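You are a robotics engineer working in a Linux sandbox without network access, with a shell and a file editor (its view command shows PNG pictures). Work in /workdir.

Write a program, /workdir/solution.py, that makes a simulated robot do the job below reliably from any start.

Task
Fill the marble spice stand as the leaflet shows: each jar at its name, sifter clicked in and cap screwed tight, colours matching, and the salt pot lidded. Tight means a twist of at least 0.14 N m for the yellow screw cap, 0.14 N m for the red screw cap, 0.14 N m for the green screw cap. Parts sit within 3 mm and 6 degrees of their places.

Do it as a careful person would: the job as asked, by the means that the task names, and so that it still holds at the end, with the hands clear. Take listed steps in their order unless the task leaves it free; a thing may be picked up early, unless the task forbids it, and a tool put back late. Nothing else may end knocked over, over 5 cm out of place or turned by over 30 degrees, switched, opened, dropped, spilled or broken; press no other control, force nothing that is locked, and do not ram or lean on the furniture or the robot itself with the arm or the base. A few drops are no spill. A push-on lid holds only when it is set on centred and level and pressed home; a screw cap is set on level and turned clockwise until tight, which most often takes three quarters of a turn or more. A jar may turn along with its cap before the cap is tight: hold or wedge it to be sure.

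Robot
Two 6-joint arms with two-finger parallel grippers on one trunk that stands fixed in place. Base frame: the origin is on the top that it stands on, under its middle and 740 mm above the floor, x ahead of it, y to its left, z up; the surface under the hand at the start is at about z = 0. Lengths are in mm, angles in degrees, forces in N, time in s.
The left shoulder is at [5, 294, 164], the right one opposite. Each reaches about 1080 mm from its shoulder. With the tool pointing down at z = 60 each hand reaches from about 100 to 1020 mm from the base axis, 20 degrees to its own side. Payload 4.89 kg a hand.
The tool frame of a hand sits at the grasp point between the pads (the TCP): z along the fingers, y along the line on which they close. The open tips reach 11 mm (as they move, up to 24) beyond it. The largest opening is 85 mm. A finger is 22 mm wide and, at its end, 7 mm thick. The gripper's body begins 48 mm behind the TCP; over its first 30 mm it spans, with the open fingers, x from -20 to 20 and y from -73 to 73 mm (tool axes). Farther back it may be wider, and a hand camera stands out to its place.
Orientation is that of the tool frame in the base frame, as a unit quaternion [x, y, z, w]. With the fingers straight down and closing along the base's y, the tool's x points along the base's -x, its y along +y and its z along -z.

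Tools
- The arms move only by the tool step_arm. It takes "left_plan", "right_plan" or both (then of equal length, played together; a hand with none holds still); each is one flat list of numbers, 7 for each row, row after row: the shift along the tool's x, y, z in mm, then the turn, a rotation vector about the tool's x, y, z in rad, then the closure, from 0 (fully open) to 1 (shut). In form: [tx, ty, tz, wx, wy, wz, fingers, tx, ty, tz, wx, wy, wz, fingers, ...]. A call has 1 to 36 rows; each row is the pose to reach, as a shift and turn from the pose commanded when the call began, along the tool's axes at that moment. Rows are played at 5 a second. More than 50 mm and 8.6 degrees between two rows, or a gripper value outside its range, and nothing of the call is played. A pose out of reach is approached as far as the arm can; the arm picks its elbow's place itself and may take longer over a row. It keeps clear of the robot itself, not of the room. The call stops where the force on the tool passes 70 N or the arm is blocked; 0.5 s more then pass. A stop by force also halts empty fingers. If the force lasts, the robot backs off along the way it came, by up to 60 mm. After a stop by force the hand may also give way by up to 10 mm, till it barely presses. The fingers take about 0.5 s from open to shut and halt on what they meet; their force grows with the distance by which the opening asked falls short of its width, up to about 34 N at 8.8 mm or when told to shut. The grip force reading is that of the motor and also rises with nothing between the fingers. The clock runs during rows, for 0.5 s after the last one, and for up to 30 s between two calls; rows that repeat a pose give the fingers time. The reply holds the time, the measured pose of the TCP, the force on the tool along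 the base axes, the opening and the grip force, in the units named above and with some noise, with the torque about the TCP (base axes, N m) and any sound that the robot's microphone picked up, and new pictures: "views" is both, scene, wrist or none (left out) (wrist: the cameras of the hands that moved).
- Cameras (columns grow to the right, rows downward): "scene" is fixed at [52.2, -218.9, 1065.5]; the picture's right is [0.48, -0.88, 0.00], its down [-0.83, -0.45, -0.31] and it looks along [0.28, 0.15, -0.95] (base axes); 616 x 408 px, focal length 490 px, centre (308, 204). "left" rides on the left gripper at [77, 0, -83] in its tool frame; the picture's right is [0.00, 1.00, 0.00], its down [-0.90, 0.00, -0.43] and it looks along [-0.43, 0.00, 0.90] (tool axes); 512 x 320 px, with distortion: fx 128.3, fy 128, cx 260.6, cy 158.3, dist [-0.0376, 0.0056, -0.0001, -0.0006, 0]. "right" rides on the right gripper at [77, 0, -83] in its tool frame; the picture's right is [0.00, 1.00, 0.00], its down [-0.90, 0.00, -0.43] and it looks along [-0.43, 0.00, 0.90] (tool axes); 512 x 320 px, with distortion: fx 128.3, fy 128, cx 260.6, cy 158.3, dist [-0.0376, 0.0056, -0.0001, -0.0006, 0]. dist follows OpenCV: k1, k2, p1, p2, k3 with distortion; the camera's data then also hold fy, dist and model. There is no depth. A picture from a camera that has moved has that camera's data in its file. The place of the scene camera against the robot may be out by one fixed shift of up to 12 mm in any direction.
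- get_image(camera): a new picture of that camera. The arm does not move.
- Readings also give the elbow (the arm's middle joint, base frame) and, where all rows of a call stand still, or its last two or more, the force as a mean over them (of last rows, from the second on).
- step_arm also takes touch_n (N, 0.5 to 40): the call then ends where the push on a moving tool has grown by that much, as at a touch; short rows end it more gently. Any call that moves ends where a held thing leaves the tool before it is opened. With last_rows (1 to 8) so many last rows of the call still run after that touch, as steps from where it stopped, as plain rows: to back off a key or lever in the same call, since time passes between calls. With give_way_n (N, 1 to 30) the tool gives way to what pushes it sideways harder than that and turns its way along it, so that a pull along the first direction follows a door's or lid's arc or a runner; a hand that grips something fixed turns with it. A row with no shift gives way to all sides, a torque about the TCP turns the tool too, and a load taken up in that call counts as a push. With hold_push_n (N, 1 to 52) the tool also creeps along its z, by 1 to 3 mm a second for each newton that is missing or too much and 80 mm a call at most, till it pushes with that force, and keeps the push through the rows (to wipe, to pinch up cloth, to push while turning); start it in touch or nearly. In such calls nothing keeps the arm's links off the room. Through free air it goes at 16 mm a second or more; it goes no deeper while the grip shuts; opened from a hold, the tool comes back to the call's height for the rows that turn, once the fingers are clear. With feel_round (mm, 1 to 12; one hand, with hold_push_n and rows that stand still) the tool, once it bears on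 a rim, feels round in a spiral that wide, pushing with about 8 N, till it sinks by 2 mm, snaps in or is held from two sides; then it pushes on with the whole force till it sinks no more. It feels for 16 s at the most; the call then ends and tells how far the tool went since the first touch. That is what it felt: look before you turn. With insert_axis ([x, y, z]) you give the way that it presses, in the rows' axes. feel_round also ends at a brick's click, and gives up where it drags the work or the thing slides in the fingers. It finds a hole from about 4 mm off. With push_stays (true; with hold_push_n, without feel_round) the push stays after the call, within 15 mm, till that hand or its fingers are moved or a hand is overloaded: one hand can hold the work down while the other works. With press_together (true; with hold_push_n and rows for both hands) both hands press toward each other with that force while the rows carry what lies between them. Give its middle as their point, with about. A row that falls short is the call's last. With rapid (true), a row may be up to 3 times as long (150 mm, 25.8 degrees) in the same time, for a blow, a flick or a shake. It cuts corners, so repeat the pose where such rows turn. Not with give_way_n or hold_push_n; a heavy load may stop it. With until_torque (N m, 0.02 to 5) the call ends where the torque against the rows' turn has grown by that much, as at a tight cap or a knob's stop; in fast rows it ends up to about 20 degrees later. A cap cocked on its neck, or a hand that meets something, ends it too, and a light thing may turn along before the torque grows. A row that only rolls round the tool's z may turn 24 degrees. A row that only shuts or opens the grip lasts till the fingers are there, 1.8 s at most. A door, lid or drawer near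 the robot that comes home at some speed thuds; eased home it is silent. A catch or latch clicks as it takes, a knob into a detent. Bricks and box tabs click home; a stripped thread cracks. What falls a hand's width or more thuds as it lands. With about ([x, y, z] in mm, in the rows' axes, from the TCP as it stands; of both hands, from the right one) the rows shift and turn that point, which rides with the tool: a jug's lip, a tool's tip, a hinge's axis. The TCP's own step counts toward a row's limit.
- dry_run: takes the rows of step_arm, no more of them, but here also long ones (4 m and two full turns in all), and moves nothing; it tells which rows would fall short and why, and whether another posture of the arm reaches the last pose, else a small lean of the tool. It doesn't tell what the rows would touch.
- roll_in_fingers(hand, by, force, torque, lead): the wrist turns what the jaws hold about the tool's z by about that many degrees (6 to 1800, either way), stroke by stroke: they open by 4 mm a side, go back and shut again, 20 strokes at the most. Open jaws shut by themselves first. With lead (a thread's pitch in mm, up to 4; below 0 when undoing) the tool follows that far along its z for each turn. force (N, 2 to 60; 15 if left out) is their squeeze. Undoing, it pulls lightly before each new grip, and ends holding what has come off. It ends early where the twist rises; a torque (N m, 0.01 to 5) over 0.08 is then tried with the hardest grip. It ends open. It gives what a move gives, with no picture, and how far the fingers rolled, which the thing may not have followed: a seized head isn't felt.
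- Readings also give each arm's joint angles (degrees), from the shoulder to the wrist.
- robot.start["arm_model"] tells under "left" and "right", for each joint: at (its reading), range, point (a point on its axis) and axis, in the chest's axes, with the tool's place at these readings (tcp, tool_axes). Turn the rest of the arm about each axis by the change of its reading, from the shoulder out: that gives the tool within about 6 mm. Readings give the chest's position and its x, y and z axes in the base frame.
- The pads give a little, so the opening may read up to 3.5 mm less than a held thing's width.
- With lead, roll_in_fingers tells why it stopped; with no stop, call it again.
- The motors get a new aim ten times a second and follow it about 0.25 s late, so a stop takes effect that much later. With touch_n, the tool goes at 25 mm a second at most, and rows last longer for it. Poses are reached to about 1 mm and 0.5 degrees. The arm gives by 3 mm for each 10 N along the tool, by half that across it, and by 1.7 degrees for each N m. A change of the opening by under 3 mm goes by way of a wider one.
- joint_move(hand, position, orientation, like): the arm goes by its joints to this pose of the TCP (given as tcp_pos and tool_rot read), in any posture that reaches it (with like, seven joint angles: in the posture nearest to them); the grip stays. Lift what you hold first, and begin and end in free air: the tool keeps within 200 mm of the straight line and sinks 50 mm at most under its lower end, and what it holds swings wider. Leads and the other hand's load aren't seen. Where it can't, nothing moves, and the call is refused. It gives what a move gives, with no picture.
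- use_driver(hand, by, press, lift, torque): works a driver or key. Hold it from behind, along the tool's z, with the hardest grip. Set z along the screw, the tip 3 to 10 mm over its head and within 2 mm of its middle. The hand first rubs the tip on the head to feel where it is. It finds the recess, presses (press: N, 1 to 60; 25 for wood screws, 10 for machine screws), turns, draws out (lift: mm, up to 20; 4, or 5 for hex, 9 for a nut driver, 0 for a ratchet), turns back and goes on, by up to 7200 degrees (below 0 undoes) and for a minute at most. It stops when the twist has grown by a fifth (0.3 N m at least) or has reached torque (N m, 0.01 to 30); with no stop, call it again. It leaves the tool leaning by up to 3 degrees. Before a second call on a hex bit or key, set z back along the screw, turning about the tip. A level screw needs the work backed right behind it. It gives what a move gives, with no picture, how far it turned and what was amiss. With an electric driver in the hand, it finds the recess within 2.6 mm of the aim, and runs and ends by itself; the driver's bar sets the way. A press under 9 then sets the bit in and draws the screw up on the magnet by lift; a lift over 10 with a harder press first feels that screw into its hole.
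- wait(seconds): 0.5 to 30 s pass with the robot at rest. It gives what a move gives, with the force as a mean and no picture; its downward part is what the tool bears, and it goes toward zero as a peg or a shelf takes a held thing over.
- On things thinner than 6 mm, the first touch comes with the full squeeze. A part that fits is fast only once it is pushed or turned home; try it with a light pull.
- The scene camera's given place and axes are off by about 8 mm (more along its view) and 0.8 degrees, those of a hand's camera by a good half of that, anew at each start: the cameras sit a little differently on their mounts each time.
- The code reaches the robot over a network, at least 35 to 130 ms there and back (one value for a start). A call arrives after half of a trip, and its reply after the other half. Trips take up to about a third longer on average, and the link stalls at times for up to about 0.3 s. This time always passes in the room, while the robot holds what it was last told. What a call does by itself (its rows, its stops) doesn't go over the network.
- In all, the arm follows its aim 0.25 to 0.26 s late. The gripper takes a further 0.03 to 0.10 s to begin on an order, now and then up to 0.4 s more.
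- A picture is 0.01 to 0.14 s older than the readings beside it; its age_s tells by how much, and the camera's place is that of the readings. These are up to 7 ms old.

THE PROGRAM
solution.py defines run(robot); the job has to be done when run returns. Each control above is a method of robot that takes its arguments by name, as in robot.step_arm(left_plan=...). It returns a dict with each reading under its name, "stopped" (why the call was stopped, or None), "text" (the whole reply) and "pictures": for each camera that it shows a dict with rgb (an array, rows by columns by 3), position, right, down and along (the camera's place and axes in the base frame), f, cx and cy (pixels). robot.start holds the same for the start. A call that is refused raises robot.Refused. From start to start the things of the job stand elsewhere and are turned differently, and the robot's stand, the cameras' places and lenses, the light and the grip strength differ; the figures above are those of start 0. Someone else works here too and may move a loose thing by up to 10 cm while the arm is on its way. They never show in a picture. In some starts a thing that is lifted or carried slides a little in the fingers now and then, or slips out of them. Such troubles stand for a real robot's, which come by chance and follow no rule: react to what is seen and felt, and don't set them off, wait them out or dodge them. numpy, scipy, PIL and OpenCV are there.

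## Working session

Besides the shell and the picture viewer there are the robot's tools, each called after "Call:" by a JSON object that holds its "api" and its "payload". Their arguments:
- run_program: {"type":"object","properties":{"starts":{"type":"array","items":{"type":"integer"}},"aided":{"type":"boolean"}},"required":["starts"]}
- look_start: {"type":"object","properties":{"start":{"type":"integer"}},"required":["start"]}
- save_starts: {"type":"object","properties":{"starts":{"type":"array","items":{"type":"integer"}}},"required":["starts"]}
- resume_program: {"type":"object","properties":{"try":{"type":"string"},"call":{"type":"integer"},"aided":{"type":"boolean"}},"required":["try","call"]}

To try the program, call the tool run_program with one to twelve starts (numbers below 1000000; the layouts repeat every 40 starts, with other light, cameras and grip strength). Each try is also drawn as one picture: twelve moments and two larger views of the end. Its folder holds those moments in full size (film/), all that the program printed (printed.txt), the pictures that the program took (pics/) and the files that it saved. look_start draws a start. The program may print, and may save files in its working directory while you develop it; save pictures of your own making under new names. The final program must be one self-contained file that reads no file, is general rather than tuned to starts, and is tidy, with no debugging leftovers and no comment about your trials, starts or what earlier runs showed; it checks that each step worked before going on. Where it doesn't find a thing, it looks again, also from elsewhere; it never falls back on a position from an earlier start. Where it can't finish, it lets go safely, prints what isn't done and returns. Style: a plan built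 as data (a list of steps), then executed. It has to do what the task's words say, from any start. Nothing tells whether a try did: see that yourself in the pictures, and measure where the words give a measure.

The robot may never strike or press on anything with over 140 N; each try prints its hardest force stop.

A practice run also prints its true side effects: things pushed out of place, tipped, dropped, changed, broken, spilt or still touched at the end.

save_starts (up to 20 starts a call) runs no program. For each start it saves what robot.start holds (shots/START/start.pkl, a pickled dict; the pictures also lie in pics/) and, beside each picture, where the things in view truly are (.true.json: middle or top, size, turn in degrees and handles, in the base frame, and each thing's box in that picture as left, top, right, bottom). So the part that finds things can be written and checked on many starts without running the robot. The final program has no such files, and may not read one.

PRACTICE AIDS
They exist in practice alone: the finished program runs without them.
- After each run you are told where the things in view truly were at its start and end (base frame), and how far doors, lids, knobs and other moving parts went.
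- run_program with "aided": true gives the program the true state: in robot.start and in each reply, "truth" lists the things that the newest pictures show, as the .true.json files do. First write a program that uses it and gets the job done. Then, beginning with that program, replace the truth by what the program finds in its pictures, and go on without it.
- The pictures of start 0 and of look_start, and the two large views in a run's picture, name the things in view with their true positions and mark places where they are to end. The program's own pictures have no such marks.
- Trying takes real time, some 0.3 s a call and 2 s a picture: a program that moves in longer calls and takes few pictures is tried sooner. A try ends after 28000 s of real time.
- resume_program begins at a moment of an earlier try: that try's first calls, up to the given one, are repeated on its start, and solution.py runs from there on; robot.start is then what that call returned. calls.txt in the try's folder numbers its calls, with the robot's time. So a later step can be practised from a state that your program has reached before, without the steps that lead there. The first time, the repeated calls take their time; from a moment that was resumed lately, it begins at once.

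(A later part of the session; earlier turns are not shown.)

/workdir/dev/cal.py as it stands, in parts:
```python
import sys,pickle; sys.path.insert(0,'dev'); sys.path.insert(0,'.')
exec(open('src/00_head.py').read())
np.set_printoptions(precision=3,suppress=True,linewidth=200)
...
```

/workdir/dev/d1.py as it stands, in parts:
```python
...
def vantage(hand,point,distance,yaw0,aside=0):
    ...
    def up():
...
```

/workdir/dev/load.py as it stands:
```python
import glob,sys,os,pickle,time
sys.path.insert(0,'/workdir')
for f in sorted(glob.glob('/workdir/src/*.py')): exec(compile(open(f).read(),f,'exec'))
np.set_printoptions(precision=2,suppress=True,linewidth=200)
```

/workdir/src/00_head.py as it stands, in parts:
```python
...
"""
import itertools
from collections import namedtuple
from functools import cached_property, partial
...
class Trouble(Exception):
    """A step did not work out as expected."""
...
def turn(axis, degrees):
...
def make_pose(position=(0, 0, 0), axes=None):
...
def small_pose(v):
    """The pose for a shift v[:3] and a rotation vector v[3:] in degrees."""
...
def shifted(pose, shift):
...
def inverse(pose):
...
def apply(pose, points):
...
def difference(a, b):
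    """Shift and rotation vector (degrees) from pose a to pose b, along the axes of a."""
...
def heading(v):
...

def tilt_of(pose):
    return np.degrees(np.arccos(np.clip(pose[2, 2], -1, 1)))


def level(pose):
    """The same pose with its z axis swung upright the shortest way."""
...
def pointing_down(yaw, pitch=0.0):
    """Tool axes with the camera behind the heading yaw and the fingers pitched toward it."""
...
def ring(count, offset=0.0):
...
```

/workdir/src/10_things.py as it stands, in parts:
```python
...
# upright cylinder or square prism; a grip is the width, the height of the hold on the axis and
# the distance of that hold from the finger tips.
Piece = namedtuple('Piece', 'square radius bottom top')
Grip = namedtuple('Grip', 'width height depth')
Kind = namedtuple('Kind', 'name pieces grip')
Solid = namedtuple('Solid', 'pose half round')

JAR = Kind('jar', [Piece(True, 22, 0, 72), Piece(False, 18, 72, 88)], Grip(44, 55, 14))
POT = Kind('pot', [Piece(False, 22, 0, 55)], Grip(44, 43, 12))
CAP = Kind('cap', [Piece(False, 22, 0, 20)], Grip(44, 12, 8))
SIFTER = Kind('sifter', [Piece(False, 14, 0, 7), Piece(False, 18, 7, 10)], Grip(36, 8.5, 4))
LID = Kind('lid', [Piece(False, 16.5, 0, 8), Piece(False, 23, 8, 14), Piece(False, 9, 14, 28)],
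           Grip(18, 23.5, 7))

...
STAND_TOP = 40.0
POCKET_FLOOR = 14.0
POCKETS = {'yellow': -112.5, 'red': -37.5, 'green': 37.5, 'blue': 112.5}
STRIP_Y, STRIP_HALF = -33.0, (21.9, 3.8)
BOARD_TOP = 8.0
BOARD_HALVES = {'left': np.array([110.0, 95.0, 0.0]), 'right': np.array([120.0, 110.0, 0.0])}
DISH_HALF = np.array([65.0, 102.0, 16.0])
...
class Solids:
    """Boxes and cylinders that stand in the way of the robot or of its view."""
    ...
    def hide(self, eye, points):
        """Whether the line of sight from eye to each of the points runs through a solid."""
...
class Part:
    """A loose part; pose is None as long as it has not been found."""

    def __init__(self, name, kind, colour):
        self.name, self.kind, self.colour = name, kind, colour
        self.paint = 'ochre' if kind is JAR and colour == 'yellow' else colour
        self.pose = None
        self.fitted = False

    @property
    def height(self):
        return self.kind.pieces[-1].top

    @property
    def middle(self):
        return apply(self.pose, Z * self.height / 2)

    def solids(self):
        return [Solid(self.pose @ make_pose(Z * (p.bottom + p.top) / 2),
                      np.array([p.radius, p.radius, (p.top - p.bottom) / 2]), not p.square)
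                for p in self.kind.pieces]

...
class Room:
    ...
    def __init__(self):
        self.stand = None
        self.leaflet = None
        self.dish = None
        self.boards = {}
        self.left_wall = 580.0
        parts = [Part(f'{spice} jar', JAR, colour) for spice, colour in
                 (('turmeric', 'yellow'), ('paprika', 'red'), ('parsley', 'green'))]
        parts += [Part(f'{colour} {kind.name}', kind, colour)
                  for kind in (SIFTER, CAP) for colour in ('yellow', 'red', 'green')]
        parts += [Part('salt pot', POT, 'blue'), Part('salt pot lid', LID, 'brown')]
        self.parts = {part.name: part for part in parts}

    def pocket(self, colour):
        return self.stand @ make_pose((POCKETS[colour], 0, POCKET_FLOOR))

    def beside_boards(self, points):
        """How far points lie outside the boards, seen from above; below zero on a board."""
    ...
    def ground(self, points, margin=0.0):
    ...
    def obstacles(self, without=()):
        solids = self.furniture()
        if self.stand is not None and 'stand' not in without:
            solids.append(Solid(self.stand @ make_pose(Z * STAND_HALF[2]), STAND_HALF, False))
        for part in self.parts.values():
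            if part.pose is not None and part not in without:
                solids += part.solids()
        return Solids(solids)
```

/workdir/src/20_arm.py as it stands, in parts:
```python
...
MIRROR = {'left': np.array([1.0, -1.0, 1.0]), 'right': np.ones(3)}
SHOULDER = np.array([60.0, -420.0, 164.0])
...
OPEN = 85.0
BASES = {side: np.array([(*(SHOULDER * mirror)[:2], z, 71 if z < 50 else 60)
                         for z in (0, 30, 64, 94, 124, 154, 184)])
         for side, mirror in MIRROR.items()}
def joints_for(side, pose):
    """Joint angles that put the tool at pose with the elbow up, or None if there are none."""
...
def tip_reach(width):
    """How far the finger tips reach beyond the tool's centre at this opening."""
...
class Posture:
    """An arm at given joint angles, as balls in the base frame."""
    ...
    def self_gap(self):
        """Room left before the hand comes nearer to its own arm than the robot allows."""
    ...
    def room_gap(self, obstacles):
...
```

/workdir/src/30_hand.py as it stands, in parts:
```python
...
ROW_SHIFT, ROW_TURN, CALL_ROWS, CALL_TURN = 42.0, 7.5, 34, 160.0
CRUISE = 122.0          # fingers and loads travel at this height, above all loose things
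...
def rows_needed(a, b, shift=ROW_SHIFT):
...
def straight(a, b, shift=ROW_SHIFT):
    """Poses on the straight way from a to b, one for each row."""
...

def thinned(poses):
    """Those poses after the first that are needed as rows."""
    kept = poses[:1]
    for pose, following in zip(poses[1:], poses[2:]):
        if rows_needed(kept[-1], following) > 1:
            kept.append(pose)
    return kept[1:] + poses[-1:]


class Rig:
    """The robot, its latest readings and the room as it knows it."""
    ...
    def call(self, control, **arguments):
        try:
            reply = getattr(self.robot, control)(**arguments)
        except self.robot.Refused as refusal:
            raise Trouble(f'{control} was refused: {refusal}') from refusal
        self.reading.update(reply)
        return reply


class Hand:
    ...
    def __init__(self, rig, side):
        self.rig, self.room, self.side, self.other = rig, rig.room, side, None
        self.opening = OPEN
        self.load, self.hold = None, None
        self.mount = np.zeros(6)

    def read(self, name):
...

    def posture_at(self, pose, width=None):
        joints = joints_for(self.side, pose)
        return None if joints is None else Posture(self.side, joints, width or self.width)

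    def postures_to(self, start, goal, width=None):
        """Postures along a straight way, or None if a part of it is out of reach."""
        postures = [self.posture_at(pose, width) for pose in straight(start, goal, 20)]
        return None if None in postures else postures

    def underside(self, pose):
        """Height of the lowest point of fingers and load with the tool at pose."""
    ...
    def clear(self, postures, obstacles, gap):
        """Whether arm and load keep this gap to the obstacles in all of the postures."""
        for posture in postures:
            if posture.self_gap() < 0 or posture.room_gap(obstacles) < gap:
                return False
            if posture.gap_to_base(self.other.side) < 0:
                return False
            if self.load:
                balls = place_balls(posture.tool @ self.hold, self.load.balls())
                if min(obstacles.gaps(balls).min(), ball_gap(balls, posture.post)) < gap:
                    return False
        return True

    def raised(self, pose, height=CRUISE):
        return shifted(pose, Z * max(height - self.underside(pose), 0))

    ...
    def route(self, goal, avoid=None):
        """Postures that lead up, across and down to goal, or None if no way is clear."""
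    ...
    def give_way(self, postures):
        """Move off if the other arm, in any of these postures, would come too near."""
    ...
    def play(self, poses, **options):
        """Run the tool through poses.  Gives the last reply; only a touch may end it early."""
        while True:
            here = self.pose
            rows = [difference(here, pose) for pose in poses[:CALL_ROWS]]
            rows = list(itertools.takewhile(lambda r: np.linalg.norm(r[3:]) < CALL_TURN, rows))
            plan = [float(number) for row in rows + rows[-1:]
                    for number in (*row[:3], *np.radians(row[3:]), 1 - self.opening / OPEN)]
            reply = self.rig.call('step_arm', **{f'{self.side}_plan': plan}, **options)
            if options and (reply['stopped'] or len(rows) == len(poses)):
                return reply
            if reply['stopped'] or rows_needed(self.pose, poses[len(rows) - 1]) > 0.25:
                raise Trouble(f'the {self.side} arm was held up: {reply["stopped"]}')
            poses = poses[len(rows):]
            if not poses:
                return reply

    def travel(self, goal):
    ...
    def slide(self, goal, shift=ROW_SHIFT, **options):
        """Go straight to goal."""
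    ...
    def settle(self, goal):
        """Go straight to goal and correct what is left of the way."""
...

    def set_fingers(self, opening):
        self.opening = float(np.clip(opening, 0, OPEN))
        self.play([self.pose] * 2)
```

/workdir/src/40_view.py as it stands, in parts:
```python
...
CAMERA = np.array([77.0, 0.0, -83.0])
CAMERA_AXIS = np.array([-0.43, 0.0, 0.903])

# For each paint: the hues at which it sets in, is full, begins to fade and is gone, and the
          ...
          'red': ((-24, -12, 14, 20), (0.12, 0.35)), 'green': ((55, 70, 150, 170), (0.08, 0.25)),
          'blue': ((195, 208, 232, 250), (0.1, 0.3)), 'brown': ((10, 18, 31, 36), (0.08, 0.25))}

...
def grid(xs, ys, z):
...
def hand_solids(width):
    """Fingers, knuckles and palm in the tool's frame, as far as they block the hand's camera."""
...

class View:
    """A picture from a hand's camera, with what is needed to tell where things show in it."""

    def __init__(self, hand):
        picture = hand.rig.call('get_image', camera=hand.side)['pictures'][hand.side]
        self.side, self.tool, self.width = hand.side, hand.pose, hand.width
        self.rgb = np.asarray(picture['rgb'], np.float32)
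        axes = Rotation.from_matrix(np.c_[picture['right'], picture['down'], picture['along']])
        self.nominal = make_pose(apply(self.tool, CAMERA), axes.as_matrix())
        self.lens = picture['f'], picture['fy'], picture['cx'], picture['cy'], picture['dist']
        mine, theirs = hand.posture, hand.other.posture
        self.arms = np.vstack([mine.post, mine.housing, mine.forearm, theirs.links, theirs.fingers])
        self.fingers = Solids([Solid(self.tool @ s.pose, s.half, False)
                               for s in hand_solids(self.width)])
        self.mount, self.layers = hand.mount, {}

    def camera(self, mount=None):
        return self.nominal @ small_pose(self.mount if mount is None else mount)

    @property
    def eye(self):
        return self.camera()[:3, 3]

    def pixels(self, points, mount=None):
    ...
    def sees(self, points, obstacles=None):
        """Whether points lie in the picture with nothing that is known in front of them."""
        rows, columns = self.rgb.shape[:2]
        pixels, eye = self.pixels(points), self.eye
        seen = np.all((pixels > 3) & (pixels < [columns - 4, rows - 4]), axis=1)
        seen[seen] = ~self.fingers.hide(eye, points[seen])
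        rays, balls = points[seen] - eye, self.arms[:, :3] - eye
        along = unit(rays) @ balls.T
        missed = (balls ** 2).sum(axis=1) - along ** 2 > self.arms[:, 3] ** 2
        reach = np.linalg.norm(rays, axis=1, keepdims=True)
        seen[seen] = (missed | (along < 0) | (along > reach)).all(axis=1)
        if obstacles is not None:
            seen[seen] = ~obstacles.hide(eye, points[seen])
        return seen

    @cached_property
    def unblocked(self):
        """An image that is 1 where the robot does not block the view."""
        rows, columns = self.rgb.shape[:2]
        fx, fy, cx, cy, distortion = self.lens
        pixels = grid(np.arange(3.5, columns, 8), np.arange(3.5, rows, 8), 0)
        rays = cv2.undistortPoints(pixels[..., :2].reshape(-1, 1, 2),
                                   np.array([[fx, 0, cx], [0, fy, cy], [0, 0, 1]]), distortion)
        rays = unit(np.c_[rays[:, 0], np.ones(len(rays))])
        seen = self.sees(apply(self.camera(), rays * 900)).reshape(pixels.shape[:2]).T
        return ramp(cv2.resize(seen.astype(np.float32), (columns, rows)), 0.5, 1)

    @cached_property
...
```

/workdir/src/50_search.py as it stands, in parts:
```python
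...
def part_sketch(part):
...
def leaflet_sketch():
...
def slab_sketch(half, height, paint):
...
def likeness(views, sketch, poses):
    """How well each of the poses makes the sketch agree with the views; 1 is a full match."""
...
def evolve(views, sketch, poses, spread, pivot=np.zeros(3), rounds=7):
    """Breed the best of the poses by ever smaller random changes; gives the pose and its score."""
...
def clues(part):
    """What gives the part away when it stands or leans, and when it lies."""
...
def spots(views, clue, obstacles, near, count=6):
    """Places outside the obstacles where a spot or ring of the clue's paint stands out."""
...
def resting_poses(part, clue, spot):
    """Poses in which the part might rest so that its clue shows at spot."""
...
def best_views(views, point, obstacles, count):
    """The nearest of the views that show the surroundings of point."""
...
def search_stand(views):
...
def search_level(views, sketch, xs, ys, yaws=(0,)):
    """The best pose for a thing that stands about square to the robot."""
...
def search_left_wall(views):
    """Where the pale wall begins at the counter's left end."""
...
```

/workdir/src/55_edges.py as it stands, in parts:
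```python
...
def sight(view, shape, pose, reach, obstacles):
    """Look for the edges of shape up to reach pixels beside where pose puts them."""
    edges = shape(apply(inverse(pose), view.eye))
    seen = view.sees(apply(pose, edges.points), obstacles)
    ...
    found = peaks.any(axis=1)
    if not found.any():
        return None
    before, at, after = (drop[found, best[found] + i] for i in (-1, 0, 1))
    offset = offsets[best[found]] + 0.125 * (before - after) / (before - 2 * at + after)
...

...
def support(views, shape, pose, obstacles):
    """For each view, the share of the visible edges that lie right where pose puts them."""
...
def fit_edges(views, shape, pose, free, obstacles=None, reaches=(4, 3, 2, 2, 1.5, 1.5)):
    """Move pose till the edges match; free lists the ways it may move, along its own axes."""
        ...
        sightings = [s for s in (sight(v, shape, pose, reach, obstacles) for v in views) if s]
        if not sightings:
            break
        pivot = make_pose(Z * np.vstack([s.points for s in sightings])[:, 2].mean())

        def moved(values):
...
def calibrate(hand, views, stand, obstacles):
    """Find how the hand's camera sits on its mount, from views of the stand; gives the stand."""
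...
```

View /workdir/v/c.png

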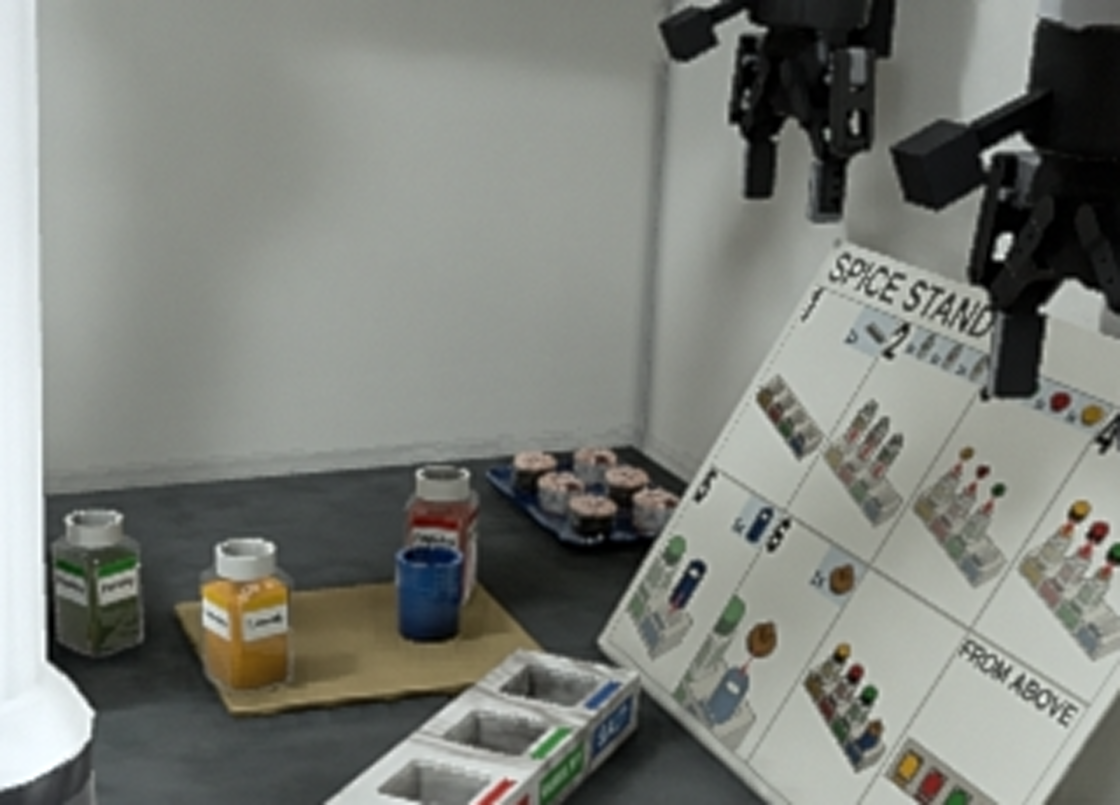

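```bash
cd /workdir && python3 - <<'E'
def sub(p,*pairs):
    s=open(p).read()
    for a,b in zip(pairs[::2],pairs[1::2]):
        assert s.count(a)==1,(p,a,s.count(a))
        s=s.replace(a,b)
    open(p,'w').write(s)
open('dev/ed.py','w').write('''def sub(p,*pairs):
    p='/workdir/src/'+p; s=open(p).read()
    for a,b in zip(pairs[::2],pairs[1::2]):
        assert s.count(a)==1,(p,a,s.count(a))
        s=s.replace(a,b)
    open(p,'w').write(s)
''')
sub('src/00_head.py','import itertools\n','import copy\nimport itertools\n',
'''def tilt_of(pose):''','''def wrapped(degrees, period=360):
    return (degrees + period / 2) % period - period / 2


def tilt_of(pose):''')
sub('src/10_things.py',
'''# the distance of that hold from the finger tips.''','''# the distance of that hold from the finger tips.  The seat is the height of the foot when fitted.''',
"'name pieces grip')","'name pieces grip seat')",
"Grip(44, 55, 14))","Grip(44, 55, 14), 14)","Grip(44, 43, 12))","Grip(44, 43, 12), 14)","Grip(44, 12, 8))","Grip(44, 12, 8), 90)",
"Grip(36, 8.5, 4))","Grip(36, 8.5, 3.7), 95)","Grip(18, 23.5, 7))","Grip(18, 23.5, 7), 61)",
"POCKET_FLOOR = 14.0\n","",
'''        self.pose = None
        self.fitted = False
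''','''        self.pocket = 'blue' if kind is LID else colour
        self.pose, self.flat, self.fitted = None, False, False
        self.tried = []
''',
'''"""A loose part; pose is None as long as it has not been found."""''','''"""A loose part; pose is None as long as it is not found, and tried lists earlier grasps."""''',
'''    def pocket(self, colour):
        return self.stand @ make_pose((POCKETS[colour], 0, POCKET_FLOOR))
''','''        self.play = {colour: np.eye(4) for colour in POCKETS}

    def seat(self, part):
        """The pose of the part when fitted, given how its jar or pot sits in the pocket."""
        place = make_pose((POCKETS[part.pocket], 0, part.kind.seat))
        return self.stand @ place @ self.play[part.pocket]

    def stack(self, part):
        """The parts that are fitted in the same pocket, from the bottom up."""
        return [p for p in self.parts.values() if p.fitted and p.pocket == part.pocket]

    def place_stand(self, pose):
        self.stand = pose
        for part in self.parts.values():
            if part.fitted:
                part.pose = self.seat(part)
''',
"for part in parts}\n\n        self.play","for part in parts}\n        self.play")
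sub('src/30_hand.py',
'''        self.reading.update(reply)
''','''        self.reading.update(reply)
        for hand in self.hands:
            hand.width = min(hand.read('grip_width'), OPEN)
''',
'''        self.opening = OPEN
''','''        self.width = self.opening = OPEN
''',
'''    @property
    def width(self):
        return min(self.read('grip_width'), OPEN)

''','',
'''    def posture_at(self, pose, width=None):
        joints = joints_for(self.side, pose)
        return None if joints is None else Posture(self.side, joints, width or self.width)

    def postures_to(self, start, goal, width=None):
        """Postures along a straight way, or None if a part of it is out of reach."""
        postures = [self.posture_at(pose, width) for pose in straight(start, goal, 20)]
''','''    def bearing_of(self, point):
        return heading(point - SHOULDER * MIRROR[self.side])

    def supposing(self, width, load=None, hold=None):
        """A copy of the hand with another opening and load, to plan with."""
        hand = copy.copy(self)
        hand.width, hand.load, hand.hold = width, load, hold
        return hand

    def posture_at(self, pose):
        joints = joints_for(self.side, pose)
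        return None if joints is None else Posture(self.side, joints, self.width)

    def postures_to(self, start, goal):
        """Postures along a straight way, or None if a part of it is out of reach."""
        postures = [self.posture_at(pose) for pose in straight(start, goal, 20)]
''',
'''            if posture.self_gap() < 0 or posture.room_gap(obstacles) < gap:
''','''            if posture is None or posture.self_gap() < 0 or posture.room_gap(obstacles) < gap:
''',
'''    def raised(self, pose, height=CRUISE):''','''    def can_pass(self, poses, obstacles, gap=2.0):
        """Whether the straight ways from each of the poses to the next are clear."""
        ways = (self.postures_to(a, b) for a, b in zip(poses, poses[1:]))
        return (self.clear([self.posture_at(poses[-1]), self.posture_at(poses[0])], obstacles, gap)
                and all(way and self.clear(way, obstacles, gap) for way in ways))

    def raised(self, pose, height=CRUISE):''',
'''            if options and (reply''','''            if self.load and self.width < self.load.kind.grip.width - 6:
                raise Trouble(f'the {self.load.name} has left the fingers')
            if options and (reply''',
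'''    def set_fingers(self''','''    def feel(self, goal, force=5.0, shift=ROW_SHIFT):
        """Go slowly toward goal; tells whether something was touched on the way."""
        return bool(self.slide(goal, shift, touch_n=force)['stopped'])

    def lower(self, goal):
        if self.feel(goal):
            raise Trouble(f'the {self.side} hand has touched something on its way down')

    def withdraw(self, back=0.0):
        """Go back along the fingers and then up to cruising height."""
        poses = [self.pose, backed(self.pose, back)]
        poses.append(self.raised(poses[-1]))
        self.other.give_way([p for p in map(self.posture_at, poses) if p] or [self.posture])
        self.play(thinned(poses[:1] + straight(*poses[:2], 15) + straight(*poses[1:])))

    def set_fingers(self''',
'''def thinned(poses):''','''def backed(pose, distance):
    return pose @ make_pose(-Z * distance)


def thinned(poses):''')
sub('src/30_hand.py',"self.play(thinned(poses[:1] + straight(*poses[:2], 15) + straight(*poses[1:])))","self.play(straight(*poses[:2], 15) + straight(*poses[1:]))")
sub('src/40_view.py',
'''CAMERA_AXIS = np.array([-0.43, 0.0, 0.903])
''','''CAMERA_AXES = np.array([[0, -0.903, -0.43], [1, 0, 0], [0, -0.43, 0.903]])
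''',
"'brown': ((10, 18, 31, 36), (0.08, 0.25))","'brown': ((6, 15, 31, 36), (0.06, 0.2))",
'''class View:
    """A picture from a hand's camera, with what is needed to tell where things show in it."""

    def __init__(self, hand):
        picture = hand.rig.call('get_image', camera=hand.side)['pictures'][hand.side]
        self.side, self.tool, self.width = hand.side, hand.pose, hand.width
        self.rgb = np.asarray(picture['rgb'], np.float32)
        axes = Rotation.from_matrix(np.c_[picture['right'], picture['down'], picture['along']])
        self.nominal = make_pose(apply(self.tool, CAMERA), axes.as_matrix())
        self.lens = picture['f'], picture['fy'], picture['cx'], picture['cy'], picture['dist']
        mine, theirs = hand.posture, hand.other.posture
        self.arms = np.vstack([mine.post, mine.housing, mine.forearm, theirs.links, theirs.fingers])
        self.fingers = Solids([Solid(self.tool @ s.pose, s.half, False)
                               for s in hand_solids(self.width)])
        self.mount, self.layers = hand.mount, {}
''','''class Outlook:
    """Where things show to a hand's camera when the tool is at a given pose."""

    def __init__(self, hand, tool, posture):
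        picture = hand.rig.robot.start['pictures'][hand.side]
        self.rows, self.columns = picture['rgb'].shape[:2]
        self.lens = picture['f'], picture['fy'], picture['cx'], picture['cy'], picture['dist']
        self.tool, self.mount = tool, hand.mount
        self.nominal = tool @ make_pose(CAMERA, CAMERA_AXES)
        self.arms = np.vstack([posture.post, posture.housing, posture.forearm,
                               BASES[hand.other.side]])
        self.fingers = [Solid(tool @ s.pose, s.half, False) for s in hand_solids(hand.width)]
        load = hand.load.solids(tool @ hand.hold) if hand.load else []
        self.in_front = Solids(self.fingers + load)
''',
'''        rows, columns = self.rgb.shape[:2]
        pixels, eye = self.pixels(points), self.eye
        seen = np.all((pixels > 3) & (pixels < [columns - 4, rows - 4]), axis=1)
        seen[seen] = ~self.fingers.hide(eye, points[seen])
''','''        pixels, eye = self.pixels(points), self.eye
        seen = np.all((pixels > 3) & (pixels < [self.columns - 4, self.rows - 4]), axis=1)
        seen[seen] = ~self.in_front.hide(eye, points[seen])
''',
'''    @cached_property
    def unblocked(self):
        """An image that is 1 where the robot does not block the view."""
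        rows, columns = self.rgb.shape[:2]
''','''
class View(Outlook):
    """A new picture from a hand's camera."""

    def __init__(self, hand):
        picture = hand.rig.call('get_image', camera=hand.side)['pictures'][hand.side]
        super().__init__(hand, hand.pose, hand.posture)
        axes = Rotation.from_matrix(np.c_[picture['right'], picture['down'], picture['along']])
        self.nominal[:3, :3] = axes.as_matrix()
        self.arms = np.vstack([self.arms, hand.other.posture.links, hand.other.posture.fingers])
        self.side, self.rgb, self.layers = hand.side, np.asarray(picture['rgb'], np.float32), {}

    def of_load(self):
        """The same view, with the load as a thing to look at rather than as a hindrance."""
        view = copy.copy(self)
        view.in_front = Solids(self.fingers)
        vars(view).pop('unblocked', None)
        return view

    @cached_property
    def unblocked(self):
        """An image that is 1 where the robot does not block the view."""
        rows, columns = self.rows, self.columns
''')
sub('src/10_things.py','''    def solids(self):
        return [Solid(self.pose @''','''    def solids(self, pose):
        return [Solid(pose @''','solids += part.solids()','solids += part.solids(part.pose)')
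sub('src/55_edges.py','''    if not found.any():
        return None
''','',
'''        if not sightings:
            break
''','''        if sum(len(s.points) for s in sightings) < 8:
            break
''')
E
cat > src/60_find.py <<'E'
# --------------------------------------------------------------------------------- finding things

Match = namedtuple('Match', 'score part pose flat')
# A vantage puts the camera at a bearing and radius from the thing to be seen, with the hand at a
# height and yaw.  Bearing and yaw count from the direction in which the arm reaches out.
Vantage = namedtuple('Vantage', 'bearing radius height yaw')

CLOSE_BY = [Vantage(90, 100, CRUISE, 0), Vantage(-90, 100, CRUISE, 0), Vantage(180, 80, CRUISE, 0)]
ALL_ROUND = [Vantage(120, 90, CRUISE, -60), Vantage(180, 120, 200, 0), Vantage(240, 90, CRUISE, 60)]
FROM_AFAR = [Vantage(120, 140, 220, -45), Vantage(180, 100, 240, 0), Vantage(240, 140, 220, 45)]
# Place, yaw and pitch of the left tool for a survey of the counter; the right one mirrors them.
SURVEY = [((390, 170, 250), 0, 0), ((420, 290, 260), 0, 22), ((390, 400, 250), 0, 0),
          ((300, 300, 260), -60, -20), ((330, 130, 230), -10, -35)]
OUTSKIRTS = [((470, 480, 230), 20, 10), ((400, 560, 230), 60, 0), ((440, 60, 230), -20, 20),
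             ((200, 150, 230), -80, 0), ((120, 170, 250), -110, 0)]
GOOD_MATCH, GOOD_SUPPORT = 0.36, 0.5


def best_of(matches):
    return max(matches, key=lambda match: match.score, default=None)


def measure(views, room, part, guess):
    """The part's exact pose near guess: flat on counter or board if that fits, else as it is."""
    obstacles, shape = room.obstacles([part]), partial(part_edges, part)
    top = Z * part.kind.pieces[-1 if part.kind is not LID else 1].top

    def fit(pose, flat, reaches):
        pose = fit_edges(views, shape, pose, (0, 1, 5) if flat else range(6), obstacles, reaches)
        return Match(np.mean(support(views, shape, pose, obstacles) or [0]), part, pose, flat)

    best = fit(guess, False, (4, 3, 2, 2, 1.5, 1.5))
    if tilt_of(best.pose) < 60:
        place, axes = apply(best.pose, top) * [1, 1, 0], level(best.pose)[:3, :3]
        flat = best_of(fit(make_pose(place + Z * z, axes), True, (4, 3, 2, 1.5))
                       for z in (0, BOARD_TOP))
        best = best_of([best, fit(flat.pose, False, (2, 2, 1.5, 1.5))])
        on_edge = -1 < room.beside_boards(place[None])[0] < part.kind.pieces[0].radius - 3
        if flat.score > best.score - (0.0 if on_edge else 0.12) or tilt_of(best.pose) < 4:
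            best = flat
    rivals = [p for p in room.parts.values() if p.kind is part.kind]
    alike = {p: likeness(views, part_sketch(p), best.pose[None])[0] for p in rivals}
    return best._replace(score=best.score * alike[part] * (alike[part] == max(alike.values())))


def candidates(views, room, part, near=None):
    """Matches for the part wherever one of its clues shows."""
    obstacles, sketch, matches = room.obstacles([part]), part_sketch(part), []
    for clue in clues(part):
        for spot in spots(views, clue, obstacles, near):
            shown = best_views(views, spot, obstacles, 5)
            if len(shown) >= 2:
                pose, score = evolve(shown, sketch, resting_poses(part, clue, spot),
                                     (4, 4, 4, 8, 8, 8), Z * clue.anchor)
                if score > 0.3:
                    matches.append(measure(shown, room, part, pose))
    return matches


def adopt(match):
    match.part.pose, match.part.flat = match.pose, match.flat


def place_parts(views, room, parts):
    """Give each of the parts its best match whose place is not taken by a better one."""
    for part in parts:
        part.pose = None
    matches = [match for part in parts for match in candidates(views, room, part)]
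    for match in sorted(matches, key=lambda match: -match.score):
        middle = apply(match.pose, Z * match.part.height / 2)
        if (match.part.pose is None and match.score > GOOD_MATCH / 2
                and room.obstacles().gaps(np.r_[middle, 8][None])[0] > 0):
            adopt(match)


def hands_by_nearness(rig, point):
    return sorted(rig.hands, key=lambda hand: np.linalg.norm(point - SHOULDER * MIRROR[hand.side]))


def look_at(hands, point, vantage, without=()):
    """A view of point from as near to the vantage as one of the hands can get, or None."""
    def cost(option):
        rank, swerve, farther, yaw, pitch = option
        return 3 * rank + abs(swerve) / 35 + farther / 50 + abs(yaw) / 60 + abs(pitch) / 25

    room = hands[0].room
    obstacles = room.obstacles([hand.load for hand in hands])
    in_between = room.obstacles([*without, *(hand.load for hand in hands)])
    around = point + ring(6) * 25
    options = itertools.product(range(len(hands)), (0, 35, -35, 70, -70), (0, 50, 110),
                                (0, 40, -40, 80, -80, 120, -120, 180), (0, 20, -20, 45))
    for rank, swerve, farther, yaw, pitch in sorted(options, key=cost):
        hand = hands[rank]
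        ahead = hand.bearing_of(point)
        eye = point + turn(Z, ahead + vantage.bearing + swerve) @ X * (vantage.radius + farther)
        axes = pointing_down(ahead + vantage.yaw + yaw, pitch)
        pose = hand.raised(make_pose((eye - axes @ CAMERA) * [1, 1, 0], axes), vantage.height)
        posture = hand.posture_at(pose)
        if (hand.clear([posture], obstacles, 8)
                and Outlook(hand, pose, posture).sees(around, in_between).mean() > 0.8
                and hand.route(pose)):
            hand.travel(pose)
            return View(hand)
    return None


def look_over(hands, point, vantages, without=()):
    views = (look_at(hands, point, vantage, without) for vantage in vantages)
    return [view for view in views if view]


def survey(rig, stations):
    views = []
    for hand in rig.hands:
        side = -MIRROR[hand.side][1]
        for place, yaw, pitch in stations:
            pose = make_pose(np.array(place) * [1, side, 1], pointing_down(yaw * side, pitch))
            if hand.route(pose):
                hand.travel(pose)
                views.append(View(hand))
    return views


def place_furniture(views, room):
    room.leaflet, _ = search_level(views, leaflet_sketch(), range(420, 600, 12),
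                                   range(-220, 260, 15))
    room.dish, _ = search_level(views, slab_sketch(DISH_HALF, 15, 'blue'), range(500, 700, 12),
                                range(300, 760, 12))
    room.left_wall = search_left_wall(views)
    for side, half in BOARD_HALVES.items():
        ys = -MIRROR[side][1] * np.arange(120, 520, 20)
        room.boards[side], _ = search_level(views, slab_sketch(half, BOARD_TOP, 'light'),
                                            range(200, 460, 20), ys, range(-24, 25, 12))


def get_bearings(rig):
    """Survey the counter, calibrate both cameras on the stand and find the parts."""
    room = rig.room
    for hand in rig.hands:
        hand.slide(shifted(hand.pose, Z * max(340 - hand.pose[2, 3], 0)))
        hand.slide(shifted(hand.pose, X * min(400 - hand.pose[0, 3], 0)))
    for _ in range(4):
        views = survey(rig, SURVEY)
        place_furniture(views, room)
        room.stand, _ = search_stand(views)
        obstacles = room.obstacles(['stand'])
        for hand in rig.hands:
            views += look_over([hand], apply(room.stand, Z * STAND_TOP), ALL_ROUND, ['stand'])
            own = [view for view in views if view.side == hand.side]
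            room.stand = calibrate(hand, own, room.stand, obstacles)
        if min(support(views, stand_edges, room.stand, obstacles), default=0) > GOOD_SUPPORT:
            place_furniture(views, room)
            place_parts(views, room, room.parts.values())
            return
        for hand in rig.hands:
            hand.mount[:] = 0
    raise Trouble('the stand is not to be found')


def inspect(rig, part):
    """Look the part over from close by; tells whether it is now known well enough to be gripped."""
    before = part.middle
    views = look_over(hands_by_nearness(rig, before), before, CLOSE_BY, [part])
    if len(views) < 2:
        return False
    match = best_of([measure(views, rig.room, part, part.pose),
                     *candidates(views, rig.room, part, before)])
    if match.score < GOOD_MATCH:
        return False
    adopt(match)
    agreed = support(views, partial(part_edges, part), part.pose, rig.room.obstacles([part]))
    return np.linalg.norm(part.middle - before) < 30 and min(agreed) > 0.4


def search_around(rig, part):
    if part.pose is not None:
        views = look_over(hands_by_nearness(rig, part.middle), part.middle, FROM_AFAR, [part])
        match = best_of(candidates(views, rig.room, part))
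        if match and match.score > GOOD_MATCH / 2:
            adopt(match)


def search_everywhere(rig, part):
    views = survey(rig, SURVEY + OUTSKIRTS)
    place_furniture(views, rig.room)
    if not track_stand(views, rig.room):
        rig.room.place_stand(search_stand(views)[0])
    place_parts(views, rig.room, [p for p in rig.room.parts.values() if not p.fitted])


def find(rig, part):
    """Make sure of the part's pose, searching ever wider if it is not where it was."""
    for search in (None, search_around, search_everywhere):
        if search:
            search(rig, part)
        if part.pose is not None and any(inspect(rig, part) for _ in range(2)):
            return
    raise Trouble(f'the {part.name} is not to be found')


def track_stand(views, room, reaches=(4, 3, 2, 1.5, 1.5)):
    """Refine the stand's pose; tells whether the views show it about where it was."""
    obstacles = room.obstacles(['stand'])
    pose = fit_edges(views, stand_edges, room.stand, (0, 1, 5), obstacles, reaches)
    seen = np.mean(support(views, stand_edges, pose, obstacles) or [0]) > GOOD_SUPPORT
    if seen:
        room.place_stand(pose)
    return seen


def find_stand(hand):
    room = hand.room
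    for _ in range(3):
        views = look_over([hand], apply(room.stand, Z * STAND_TOP), FROM_AFAR, ['stand'])
        room.place_stand(search_stand(views)[0])
        if track_stand(views, room, (8, 6, 4, 3, 2, 1.5, 1.5)):
            return
    raise Trouble('the stand is not to be found')


def track_part(view, room, part, pose, without=()):
    """The pose shifted over the counter till it fits the view, and the support for it there."""
    obstacles, shape = room.obstacles([part, *without]), partial(part_edges, part)
    upright = tilt_of(pose) < 1
    pose = fit_edges([view], shape, pose, (0, 1, 5) if upright else (0, 1, 2), obstacles,
                     (4, 3, 2, 1.5))
    return pose, np.mean(support([view], shape, pose, obstacles) or [0])


E
cat > src/70_grasp.py <<'E'
# --------------------------------------------------------------------- picking up and setting down

# A grasp is a hand, its opening, the pose of its tool and the pose of the part in that tool.
Grasp = namedtuple('Grasp', 'hand opening pose hold')

LEANS = (0, 15, -15, 30, -30, 40, -40, 50, -50, 58, -58)


def holding(kind, lean):
    """The pose in the tool of a part gripped with the fingers leaning so far from its axis.

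    Leaning fingers take it nearer to their lower corner.  None if too little of them would bear.
    """
    grip, angle, aside = kind.grip, np.radians(abs(lean)), 4.0 * np.sign(lean)
    depth = min(grip.depth, (grip.depth + 2.6 - 7 * np.sin(angle)) / max(np.cos(angle), 0.01))
    axes = pointing_down(0, lean)
    place = Z * grip.height - axes @ (aside, 0, tip_reach(grip.width) - depth)
    return inverse(make_pose(place, axes)) if depth > 1.8 else None


def standoff(part):
    """How far the fingers must go back to be well clear of the part."""
    return part.height - part.kind.grip.height + part.kind.grip.depth + 14


def yaws_for(part):
    return range(0, 360, 90 if part.kind is JAR else 15)


def spun(pose, yaw):
    return pose @ make_pose(axes=turn(Z, yaw))


def awkwardness(hand, pose, obstacles):
    """A cost for bending the wrist and for coming near to things; infinite if out of reach."""
    posture = hand.posture_at(pose)
    if not hand.clear([posture], obstacles, 2):
        return np.inf
    yaw = wrapped(heading(np.cross(pose[:3, 1], Z)) - hand.bearing_of(pose[:3, 3]))
    return (abs(yaw) / 90 + (180 - tilt_of(pose)) / 40 + max(16 - posture.room_gap(obstacles), 0) / 5
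            + max(15 - posture.self_gap(), 0) / 10)


def above_ground(room, pose, widths):
    """Whether the corners of the finger tips stay off counter and boards at these openings."""
    corners = apply(pose, [(x, side * (width / 2 + out), tip_reach(width)) for width in widths
                           for x in (-11, 11) for side in (-1, 1) for out in (0, 7.5)])
    return np.all(corners[:, 2] > room.ground(corners, 3) + 0.8)


def way_in(hand, part, pose):
    before = backed(pose, standoff(part))
    return [hand.raised(before), before, pose]


def grasps(rig, part, leans):
    """The possible grasps with these leans, the best first."""
    room, width, options = rig.room, part.kind.grip.width, []
    obstacles = room.obstacles([part])
    holds = [(lean, holding(part.kind, lean)) for lean in leans]
    for (rank, hand), (lean, hold), yaw, slack in itertools.product(
            enumerate(hands_by_nearness(rig, part.middle)), holds, yaws_for(part), (24, 12)):
        if hold is None:
            continue
        pose = spun(part.pose, yaw) @ inverse(hold)
        if above_ground(room, pose, (width, width + slack)):
            repeats = sum(np.exp(-rows_needed(pose, old) / 4) for old in part.tried)
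            cost = (awkwardness(hand.supposing(width + slack), pose, obstacles) + 2 * rank
                    + abs(lean) / 25 + 6 * abs(pose[2, 1]) + (24 - slack) / 6 + 3 * repeats)
            options.append((cost, Grasp(hand, width + slack, pose, hold)))
    for cost, grasp in sorted(options, key=lambda option: option[0]):
        hand = grasp.hand.supposing(grasp.opening)
        laden = hand.supposing(width, part, grasp.hold)
        way = way_in(hand, part, grasp.pose)
        if (cost < np.inf and hand.can_pass(way, obstacles)
                and laden.can_pass([way[1], laden.raised(way[1])], obstacles, -2)):
            yield grasp


def seat_pose(hand, part, hold):
    """The best pose for the tool to bring the part, held thus, to its seat; None if none works."""
    room = hand.room
    obstacles = room.obstacles([part, *room.stack(part)])
    laden, bare = hand.supposing(part.kind.grip.width, part, hold), hand.supposing(
        part.kind.grip.width + 12)
    poses = [spun(room.seat(part), yaw) @ inverse(hold) for yaw in yaws_for(part)]
    costs = np.array([awkwardness(bare, pose, obstacles) for pose in poses])
    if part.kind is CAP:
        costs = np.max([np.roll(costs, steps) for steps in range(-6, 7)], axis=0) + costs / 10
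    for index in np.argsort(costs):
        if costs[index] < np.inf and bare.can_pass([laden.raised(poses[index]), poses[index]],
                                                   obstacles):
            return poses[index]
    return None


def free_spots(room, part):
    """Level places with room around them and in easy reach, the nearest to the part first."""
    points = grid(range(220, 541, 20), range(-480, 481, 20), 0).reshape(-1, 3)
    points[:, 2] = room.ground(points)
    gaps = room.obstacles([part]).gaps(np.c_[points + 12 * Z, np.zeros(len(points))])
    distances = np.linalg.norm((points - part.middle)[:, :2], axis=1)
    from_base = np.hypot(points[:, 0] - SHOULDER[0], np.abs(points[:, 1]) + SHOULDER[1])
    good = ((gaps > 55) & (np.abs(room.beside_boards(points)) > 34) & (from_base > 265)
            & (distances > 40))
    chosen = []
    for point in points[good][np.argsort((distances - 4 * np.minimum(gaps, 100))[good])]:
        if all(np.linalg.norm(point - other) > 50 for other in chosen):
            chosen.append(point)
    return chosen[:12]


def rest_pose(hand, part, hold):
    """A pose for the tool that stands the part, held thus, on a free spot; None if none works."""
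    room, width = hand.room, part.kind.grip.width
    obstacles = room.obstacles([part])
    laden, bare = hand.supposing(width, part, hold), hand.supposing(width + 16)
    for spot in free_spots(room, part):
        poses = [make_pose(spot, turn(Z, yaw)) @ inverse(hold) for yaw in range(0, 360, 30)]
        for pose in sorted(poses, key=lambda pose: awkwardness(bare, pose, obstacles)):
            if (bare.can_pass(way_in(bare, part, pose), obstacles, 6)
                    and laden.can_pass([laden.raised(pose), pose], obstacles, 6)):
                return pose
    return None


def pick(part, grasp):
    hand, room, back = grasp.hand, grasp.hand.room, standoff(part)
    part.tried.append(grasp.pose)
    hand.set_fingers(grasp.opening)
    top, before, _ = way_in(hand, part, grasp.pose)
    hand.travel(top)
    hand.lower(before)
    expected = grasp.pose @ grasp.hold
    seen, agreed = track_part(View(hand), room, part, expected)
    if agreed < 0.4 or np.linalg.norm(difference(expected, seen)[:3]) > 5:
        raise Trouble(f'the {part.name} is not where it was')
    part.pose = seen if part.flat else expected
    pose = part.pose @ inverse(grasp.hold)
    hand.settle(backed(pose, back))
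    hand.lower(pose)
    hand.settle(pose)
    hand.set_fingers(0)
    if abs(hand.width - part.kind.grip.width) > 3:
        raise Trouble(f'the fingers have not closed on the {part.name} as they should')
    hand.load, hand.hold = part, inverse(hand.pose) @ part.pose
    hand.hold[1, 3] -= apply(hand.hold, Z * part.kind.grip.height)[1]
    hand.withdraw(back)


def check_hold(hand, view):
    """Follow the load if it has slid in the fingers."""
    part, view = hand.load, view.of_load()
    shape, pivot = partial(part_edges, part), make_pose(Z * part.kind.grip.height)

    def match(pose):
        return Match(np.mean(support([view], shape, pose, None) or [0]), part, pose, False)

    def fit(change):
        start = view.tool @ hand.hold @ pivot @ small_pose(change) @ inverse(pivot)
        return match(fit_edges([view], shape, start, (0, 2, 4), None, (4, 3, 2, 1.5, 1.5)))

    kept, best = match(view.tool @ hand.hold), fit(np.zeros(6))
    if best.score < 0.7:
        best = best_of([best] + [fit((x, 0, z, 0, tilt, 0)) for x in (-4, 0, 4)
                                 for z in (0, -5, -10) for tilt in (-12, 0, 12)])
    if best.score > kept.score + 0.2:
        hand.hold = inverse(view.tool) @ best.pose


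def release(hand, slack=12):
    part = hand.load
    part.pose, hand.load = hand.pose @ hand.hold, None
    hand.set_fingers(part.kind.grip.width + slack)


def set_down(hand):
    """Stand the load on a free, level spot and let go of it."""
    part = hand.load
    check_hold(hand, View(hand))
    pose = rest_pose(hand, part, hand.hold)
    if pose is None:
        raise Trouble(f'there is no place to set the {part.name} down')
    hand.travel(hand.raised(pose))
    hand.lower(shifted(pose, Z * 14))
    hand.feel(shifted(pose, Z * -10), 3, shift=2)
    release(hand, 16)
    hand.withdraw(standoff(part))


def first_grasp(rig, part, leans, destination):
    """The best grasp from which the destination function finds a pose for the tool."""
    failed = set()
    for grasp in grasps(rig, part, leans):
        key = grasp.hand, grasp.hold.tobytes()
        if key not in failed and destination(grasp.hand, part, grasp.hold) is not None:
            return grasp
        failed.add(key)
    return None


def fetch(rig, part):
    """Get the part squarely into a hand that can reach its seat, and give that hand.

    A part that leans, lies or is hard to get at is first stood on a free spot.
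    """
    for _ in range(4):
        find(rig, part)
        grasp = part.flat and first_grasp(rig, part, [0], seat_pose)
        if grasp:
            pick(part, grasp)
            return grasp.hand
        grasp = first_grasp(rig, part, LEANS, rest_pose)
        if grasp is None:
            raise Trouble(f'the {part.name} is out of reach')
        pick(part, grasp)
        set_down(grasp.hand)
    raise Trouble(f'the {part.name} will not stand level')


E
cat > src/80_skills.py <<'E'
# ------------------------------------------------------------------------------- fitting the parts

def look_at_seat(hand, part, yaw):
    """Look straight down on the part's seat, following the stand if it has been moved."""
    room = hand.room
    for _ in range(3):
        seat = apply(room.seat(part), Z * part.height * part.fitted)
        point = np.r_[seat[:2], max(seat[2] + 10, STAND_TOP)]
        yaw_here = wrapped(yaw - hand.bearing_of(point))
        view = look_at([hand], point, Vantage(yaw_here + 180, 20, CRUISE + 10, yaw_here),
                       ['stand', part, *room.stack(part)])
        if view and track_stand([view], room):
            return view
        find_stand(hand)
    raise Trouble('the stand does not show as it should')


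def yaw_of(pose):
    return heading(-pose[:3, 0])


def note_play(view, room, vessel):
    """Measure how a jar or pot sits in its pocket; tells whether it shows there."""
    pose, agreed = track_part(view, room, vessel, room.seat(vessel))
    play = room.play[vessel.pocket] @ inverse(room.seat(vessel)) @ pose
    if agreed < 0.35 or np.linalg.norm(play[:3, 3]) > 3:
        return False
    room.play[vessel.pocket] = make_pose(play[:3, 3])
    room.place_stand(room.stand)
    return True


def set_on(rig, part, lead_in, resting):
    """Fetch the part and lower it onto its seat; gives the hand, which still holds it.

    The part meets its guide lead_in above the seat, and must sink to resting above it or lower.
    """
    room, hand = rig.room, fetch(rig, part)
    for _ in range(3):
        pose = seat_pose(hand, part, hand.hold)
        if pose is None:
            break
        view = look_at_seat(hand, part, yaw_of(pose))
        check_hold(hand, view)
        if len(room.stack(part)) == 1:
            note_play(view, room, room.stack(part)[0])
        pose = seat_pose(hand, part, hand.hold)
        if pose is None:
            break
        hand.travel(hand.raised(pose, max(CRUISE, part.kind.seat + lead_in + 15)))
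        hover = shifted(pose, Z * (lead_in + 5))
        if not hand.feel(hover):
            hand.settle(hover)
            touched = hand.feel(shifted(pose, Z * -3), 7, shift=3)
            if touched and hand.pose[2, 3] - pose[2, 3] > resting:
                hand.play([hand.pose], hold_push_n=10, feel_round=3)
            if touched and hand.pose[2, 3] - pose[2, 3] <= resting:
                return hand
        hand.withdraw()
    raise Trouble(f'the {part.name} does not go onto its seat')


def press(hand, part, force):
    """Press on the part with shut fingers; gives how far it then stands proud of its seat."""
    top = apply(hand.room.seat(part), Z * (part.height + tip_reach(0)))
    pose = make_pose(top, pointing_down(yaw_of(hand.pose)))
    hand.slide(shifted(pose, Z * 14))
    hand.set_fingers(0)
    hand.settle(shifted(pose, Z * 14))
    hand.feel(shifted(pose, Z * (-3 - force / 3)), force, shift=2)
    proud = hand.pose[2, 3] - pose[2, 3]
    hand.withdraw()
    return proud


def stand_in_pocket(rig, part):
    hand = set_on(rig, part, lead_in=STAND_TOP - part.kind.seat, resting=3)
    release(hand)
    hand.withdraw()
    part.fitted = True
    part.fitted = note_play(look_at_seat(hand, part, yaw_of(hand.pose)), rig.room, part)
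    if not part.fitted:
        raise Trouble(f'the {part.name} does not show in its pocket')


def click_in(rig, part):
    hand = set_on(rig, part, lead_in=7, resting=4.5)
    release(hand)
    if abs(press(hand, part, 15)) > 1:
        raise Trouble(f'the {part.name} has not clicked in')


def screw_tight(rig, part):
    hand = set_on(rig, part, lead_in=15, resting=7)
    reply = rig.call('roll_in_fingers', hand=hand.side, by=900, force=25, torque=TIGHT, lead=3)
    hand.load, hand.opening = None, hand.width
    if 'torque' not in str(reply['stopped']) or abs(press(hand, part, 6)) > 1.5:
        raise Trouble(f'the {part.name} is not tight')


def press_home(rig, part):
    hand = set_on(rig, part, lead_in=8, resting=7)
    release(hand)
    if abs(press(hand, part, 30)) > 1:
        raise Trouble(f'the {part.name} is not home')


def recover(rig):
    """Bring both hands, empty, back to cruising height."""
    for hand in rig.hands:
        part = hand.load
        if part and hand.width > part.kind.grip.width - 6:
            hand.withdraw()
            set_down(hand)
        else:
            if part:
                part.pose = make_pose(hand.pose[:3, 3] * [1, 1, 0])
            hand.load = None
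            if hand.opening == 0 and hand.width > 2:
                hand.set_fingers(hand.width + 14)
            if hand.underside(hand.pose) < CRUISE - 5:
                hand.withdraw(15)


E
cat > src/90_plan.py <<'E'
# ------------------------------------------------------------------------------------- the plan

Step = namedtuple('Step', 'skill part')

TIGHT = 0.25            # N m
ATTEMPTS = 6
PLAN = [
    Step(stand_in_pocket, 'turmeric jar'),
    Step(stand_in_pocket, 'paprika jar'),
    Step(stand_in_pocket, 'parsley jar'),
    Step(click_in, 'yellow sifter'),
    Step(click_in, 'red sifter'),
    Step(click_in, 'green sifter'),
    Step(screw_tight, 'yellow cap'),
    Step(screw_tight, 'red cap'),
    Step(screw_tight, 'green cap'),
    Step(stand_in_pocket, 'salt pot'),
    Step(press_home, 'salt pot lid'),
]


def carry_out(rig, step):
    part = rig.room.parts[step.part]
    for _ in range(ATTEMPTS):
        try:
            step.skill(rig, part)
        except Trouble as trouble:
            print(f'{step.part}: {trouble}')
            recover(rig)
        else:
            part.fitted, part.pose = True, rig.room.seat(part)
            return
    raise Trouble(f'giving up on the {step.part}')


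def run(robot):
    rig = Rig(robot)
    try:
        get_bearings(rig)
        for step in PLAN:
            carry_out(rig, step)
    except Trouble as trouble:
        print(trouble)
    undone = [step.part for step in PLAN if not rig.room.parts[step.part].fitted]
    print(f'Not done: {", ".join(undone)}' if undone else 'The spice stand is filled.')
E
python3 -c "exec(open('dev/load.py').read())"
```

```text
(no output)
```

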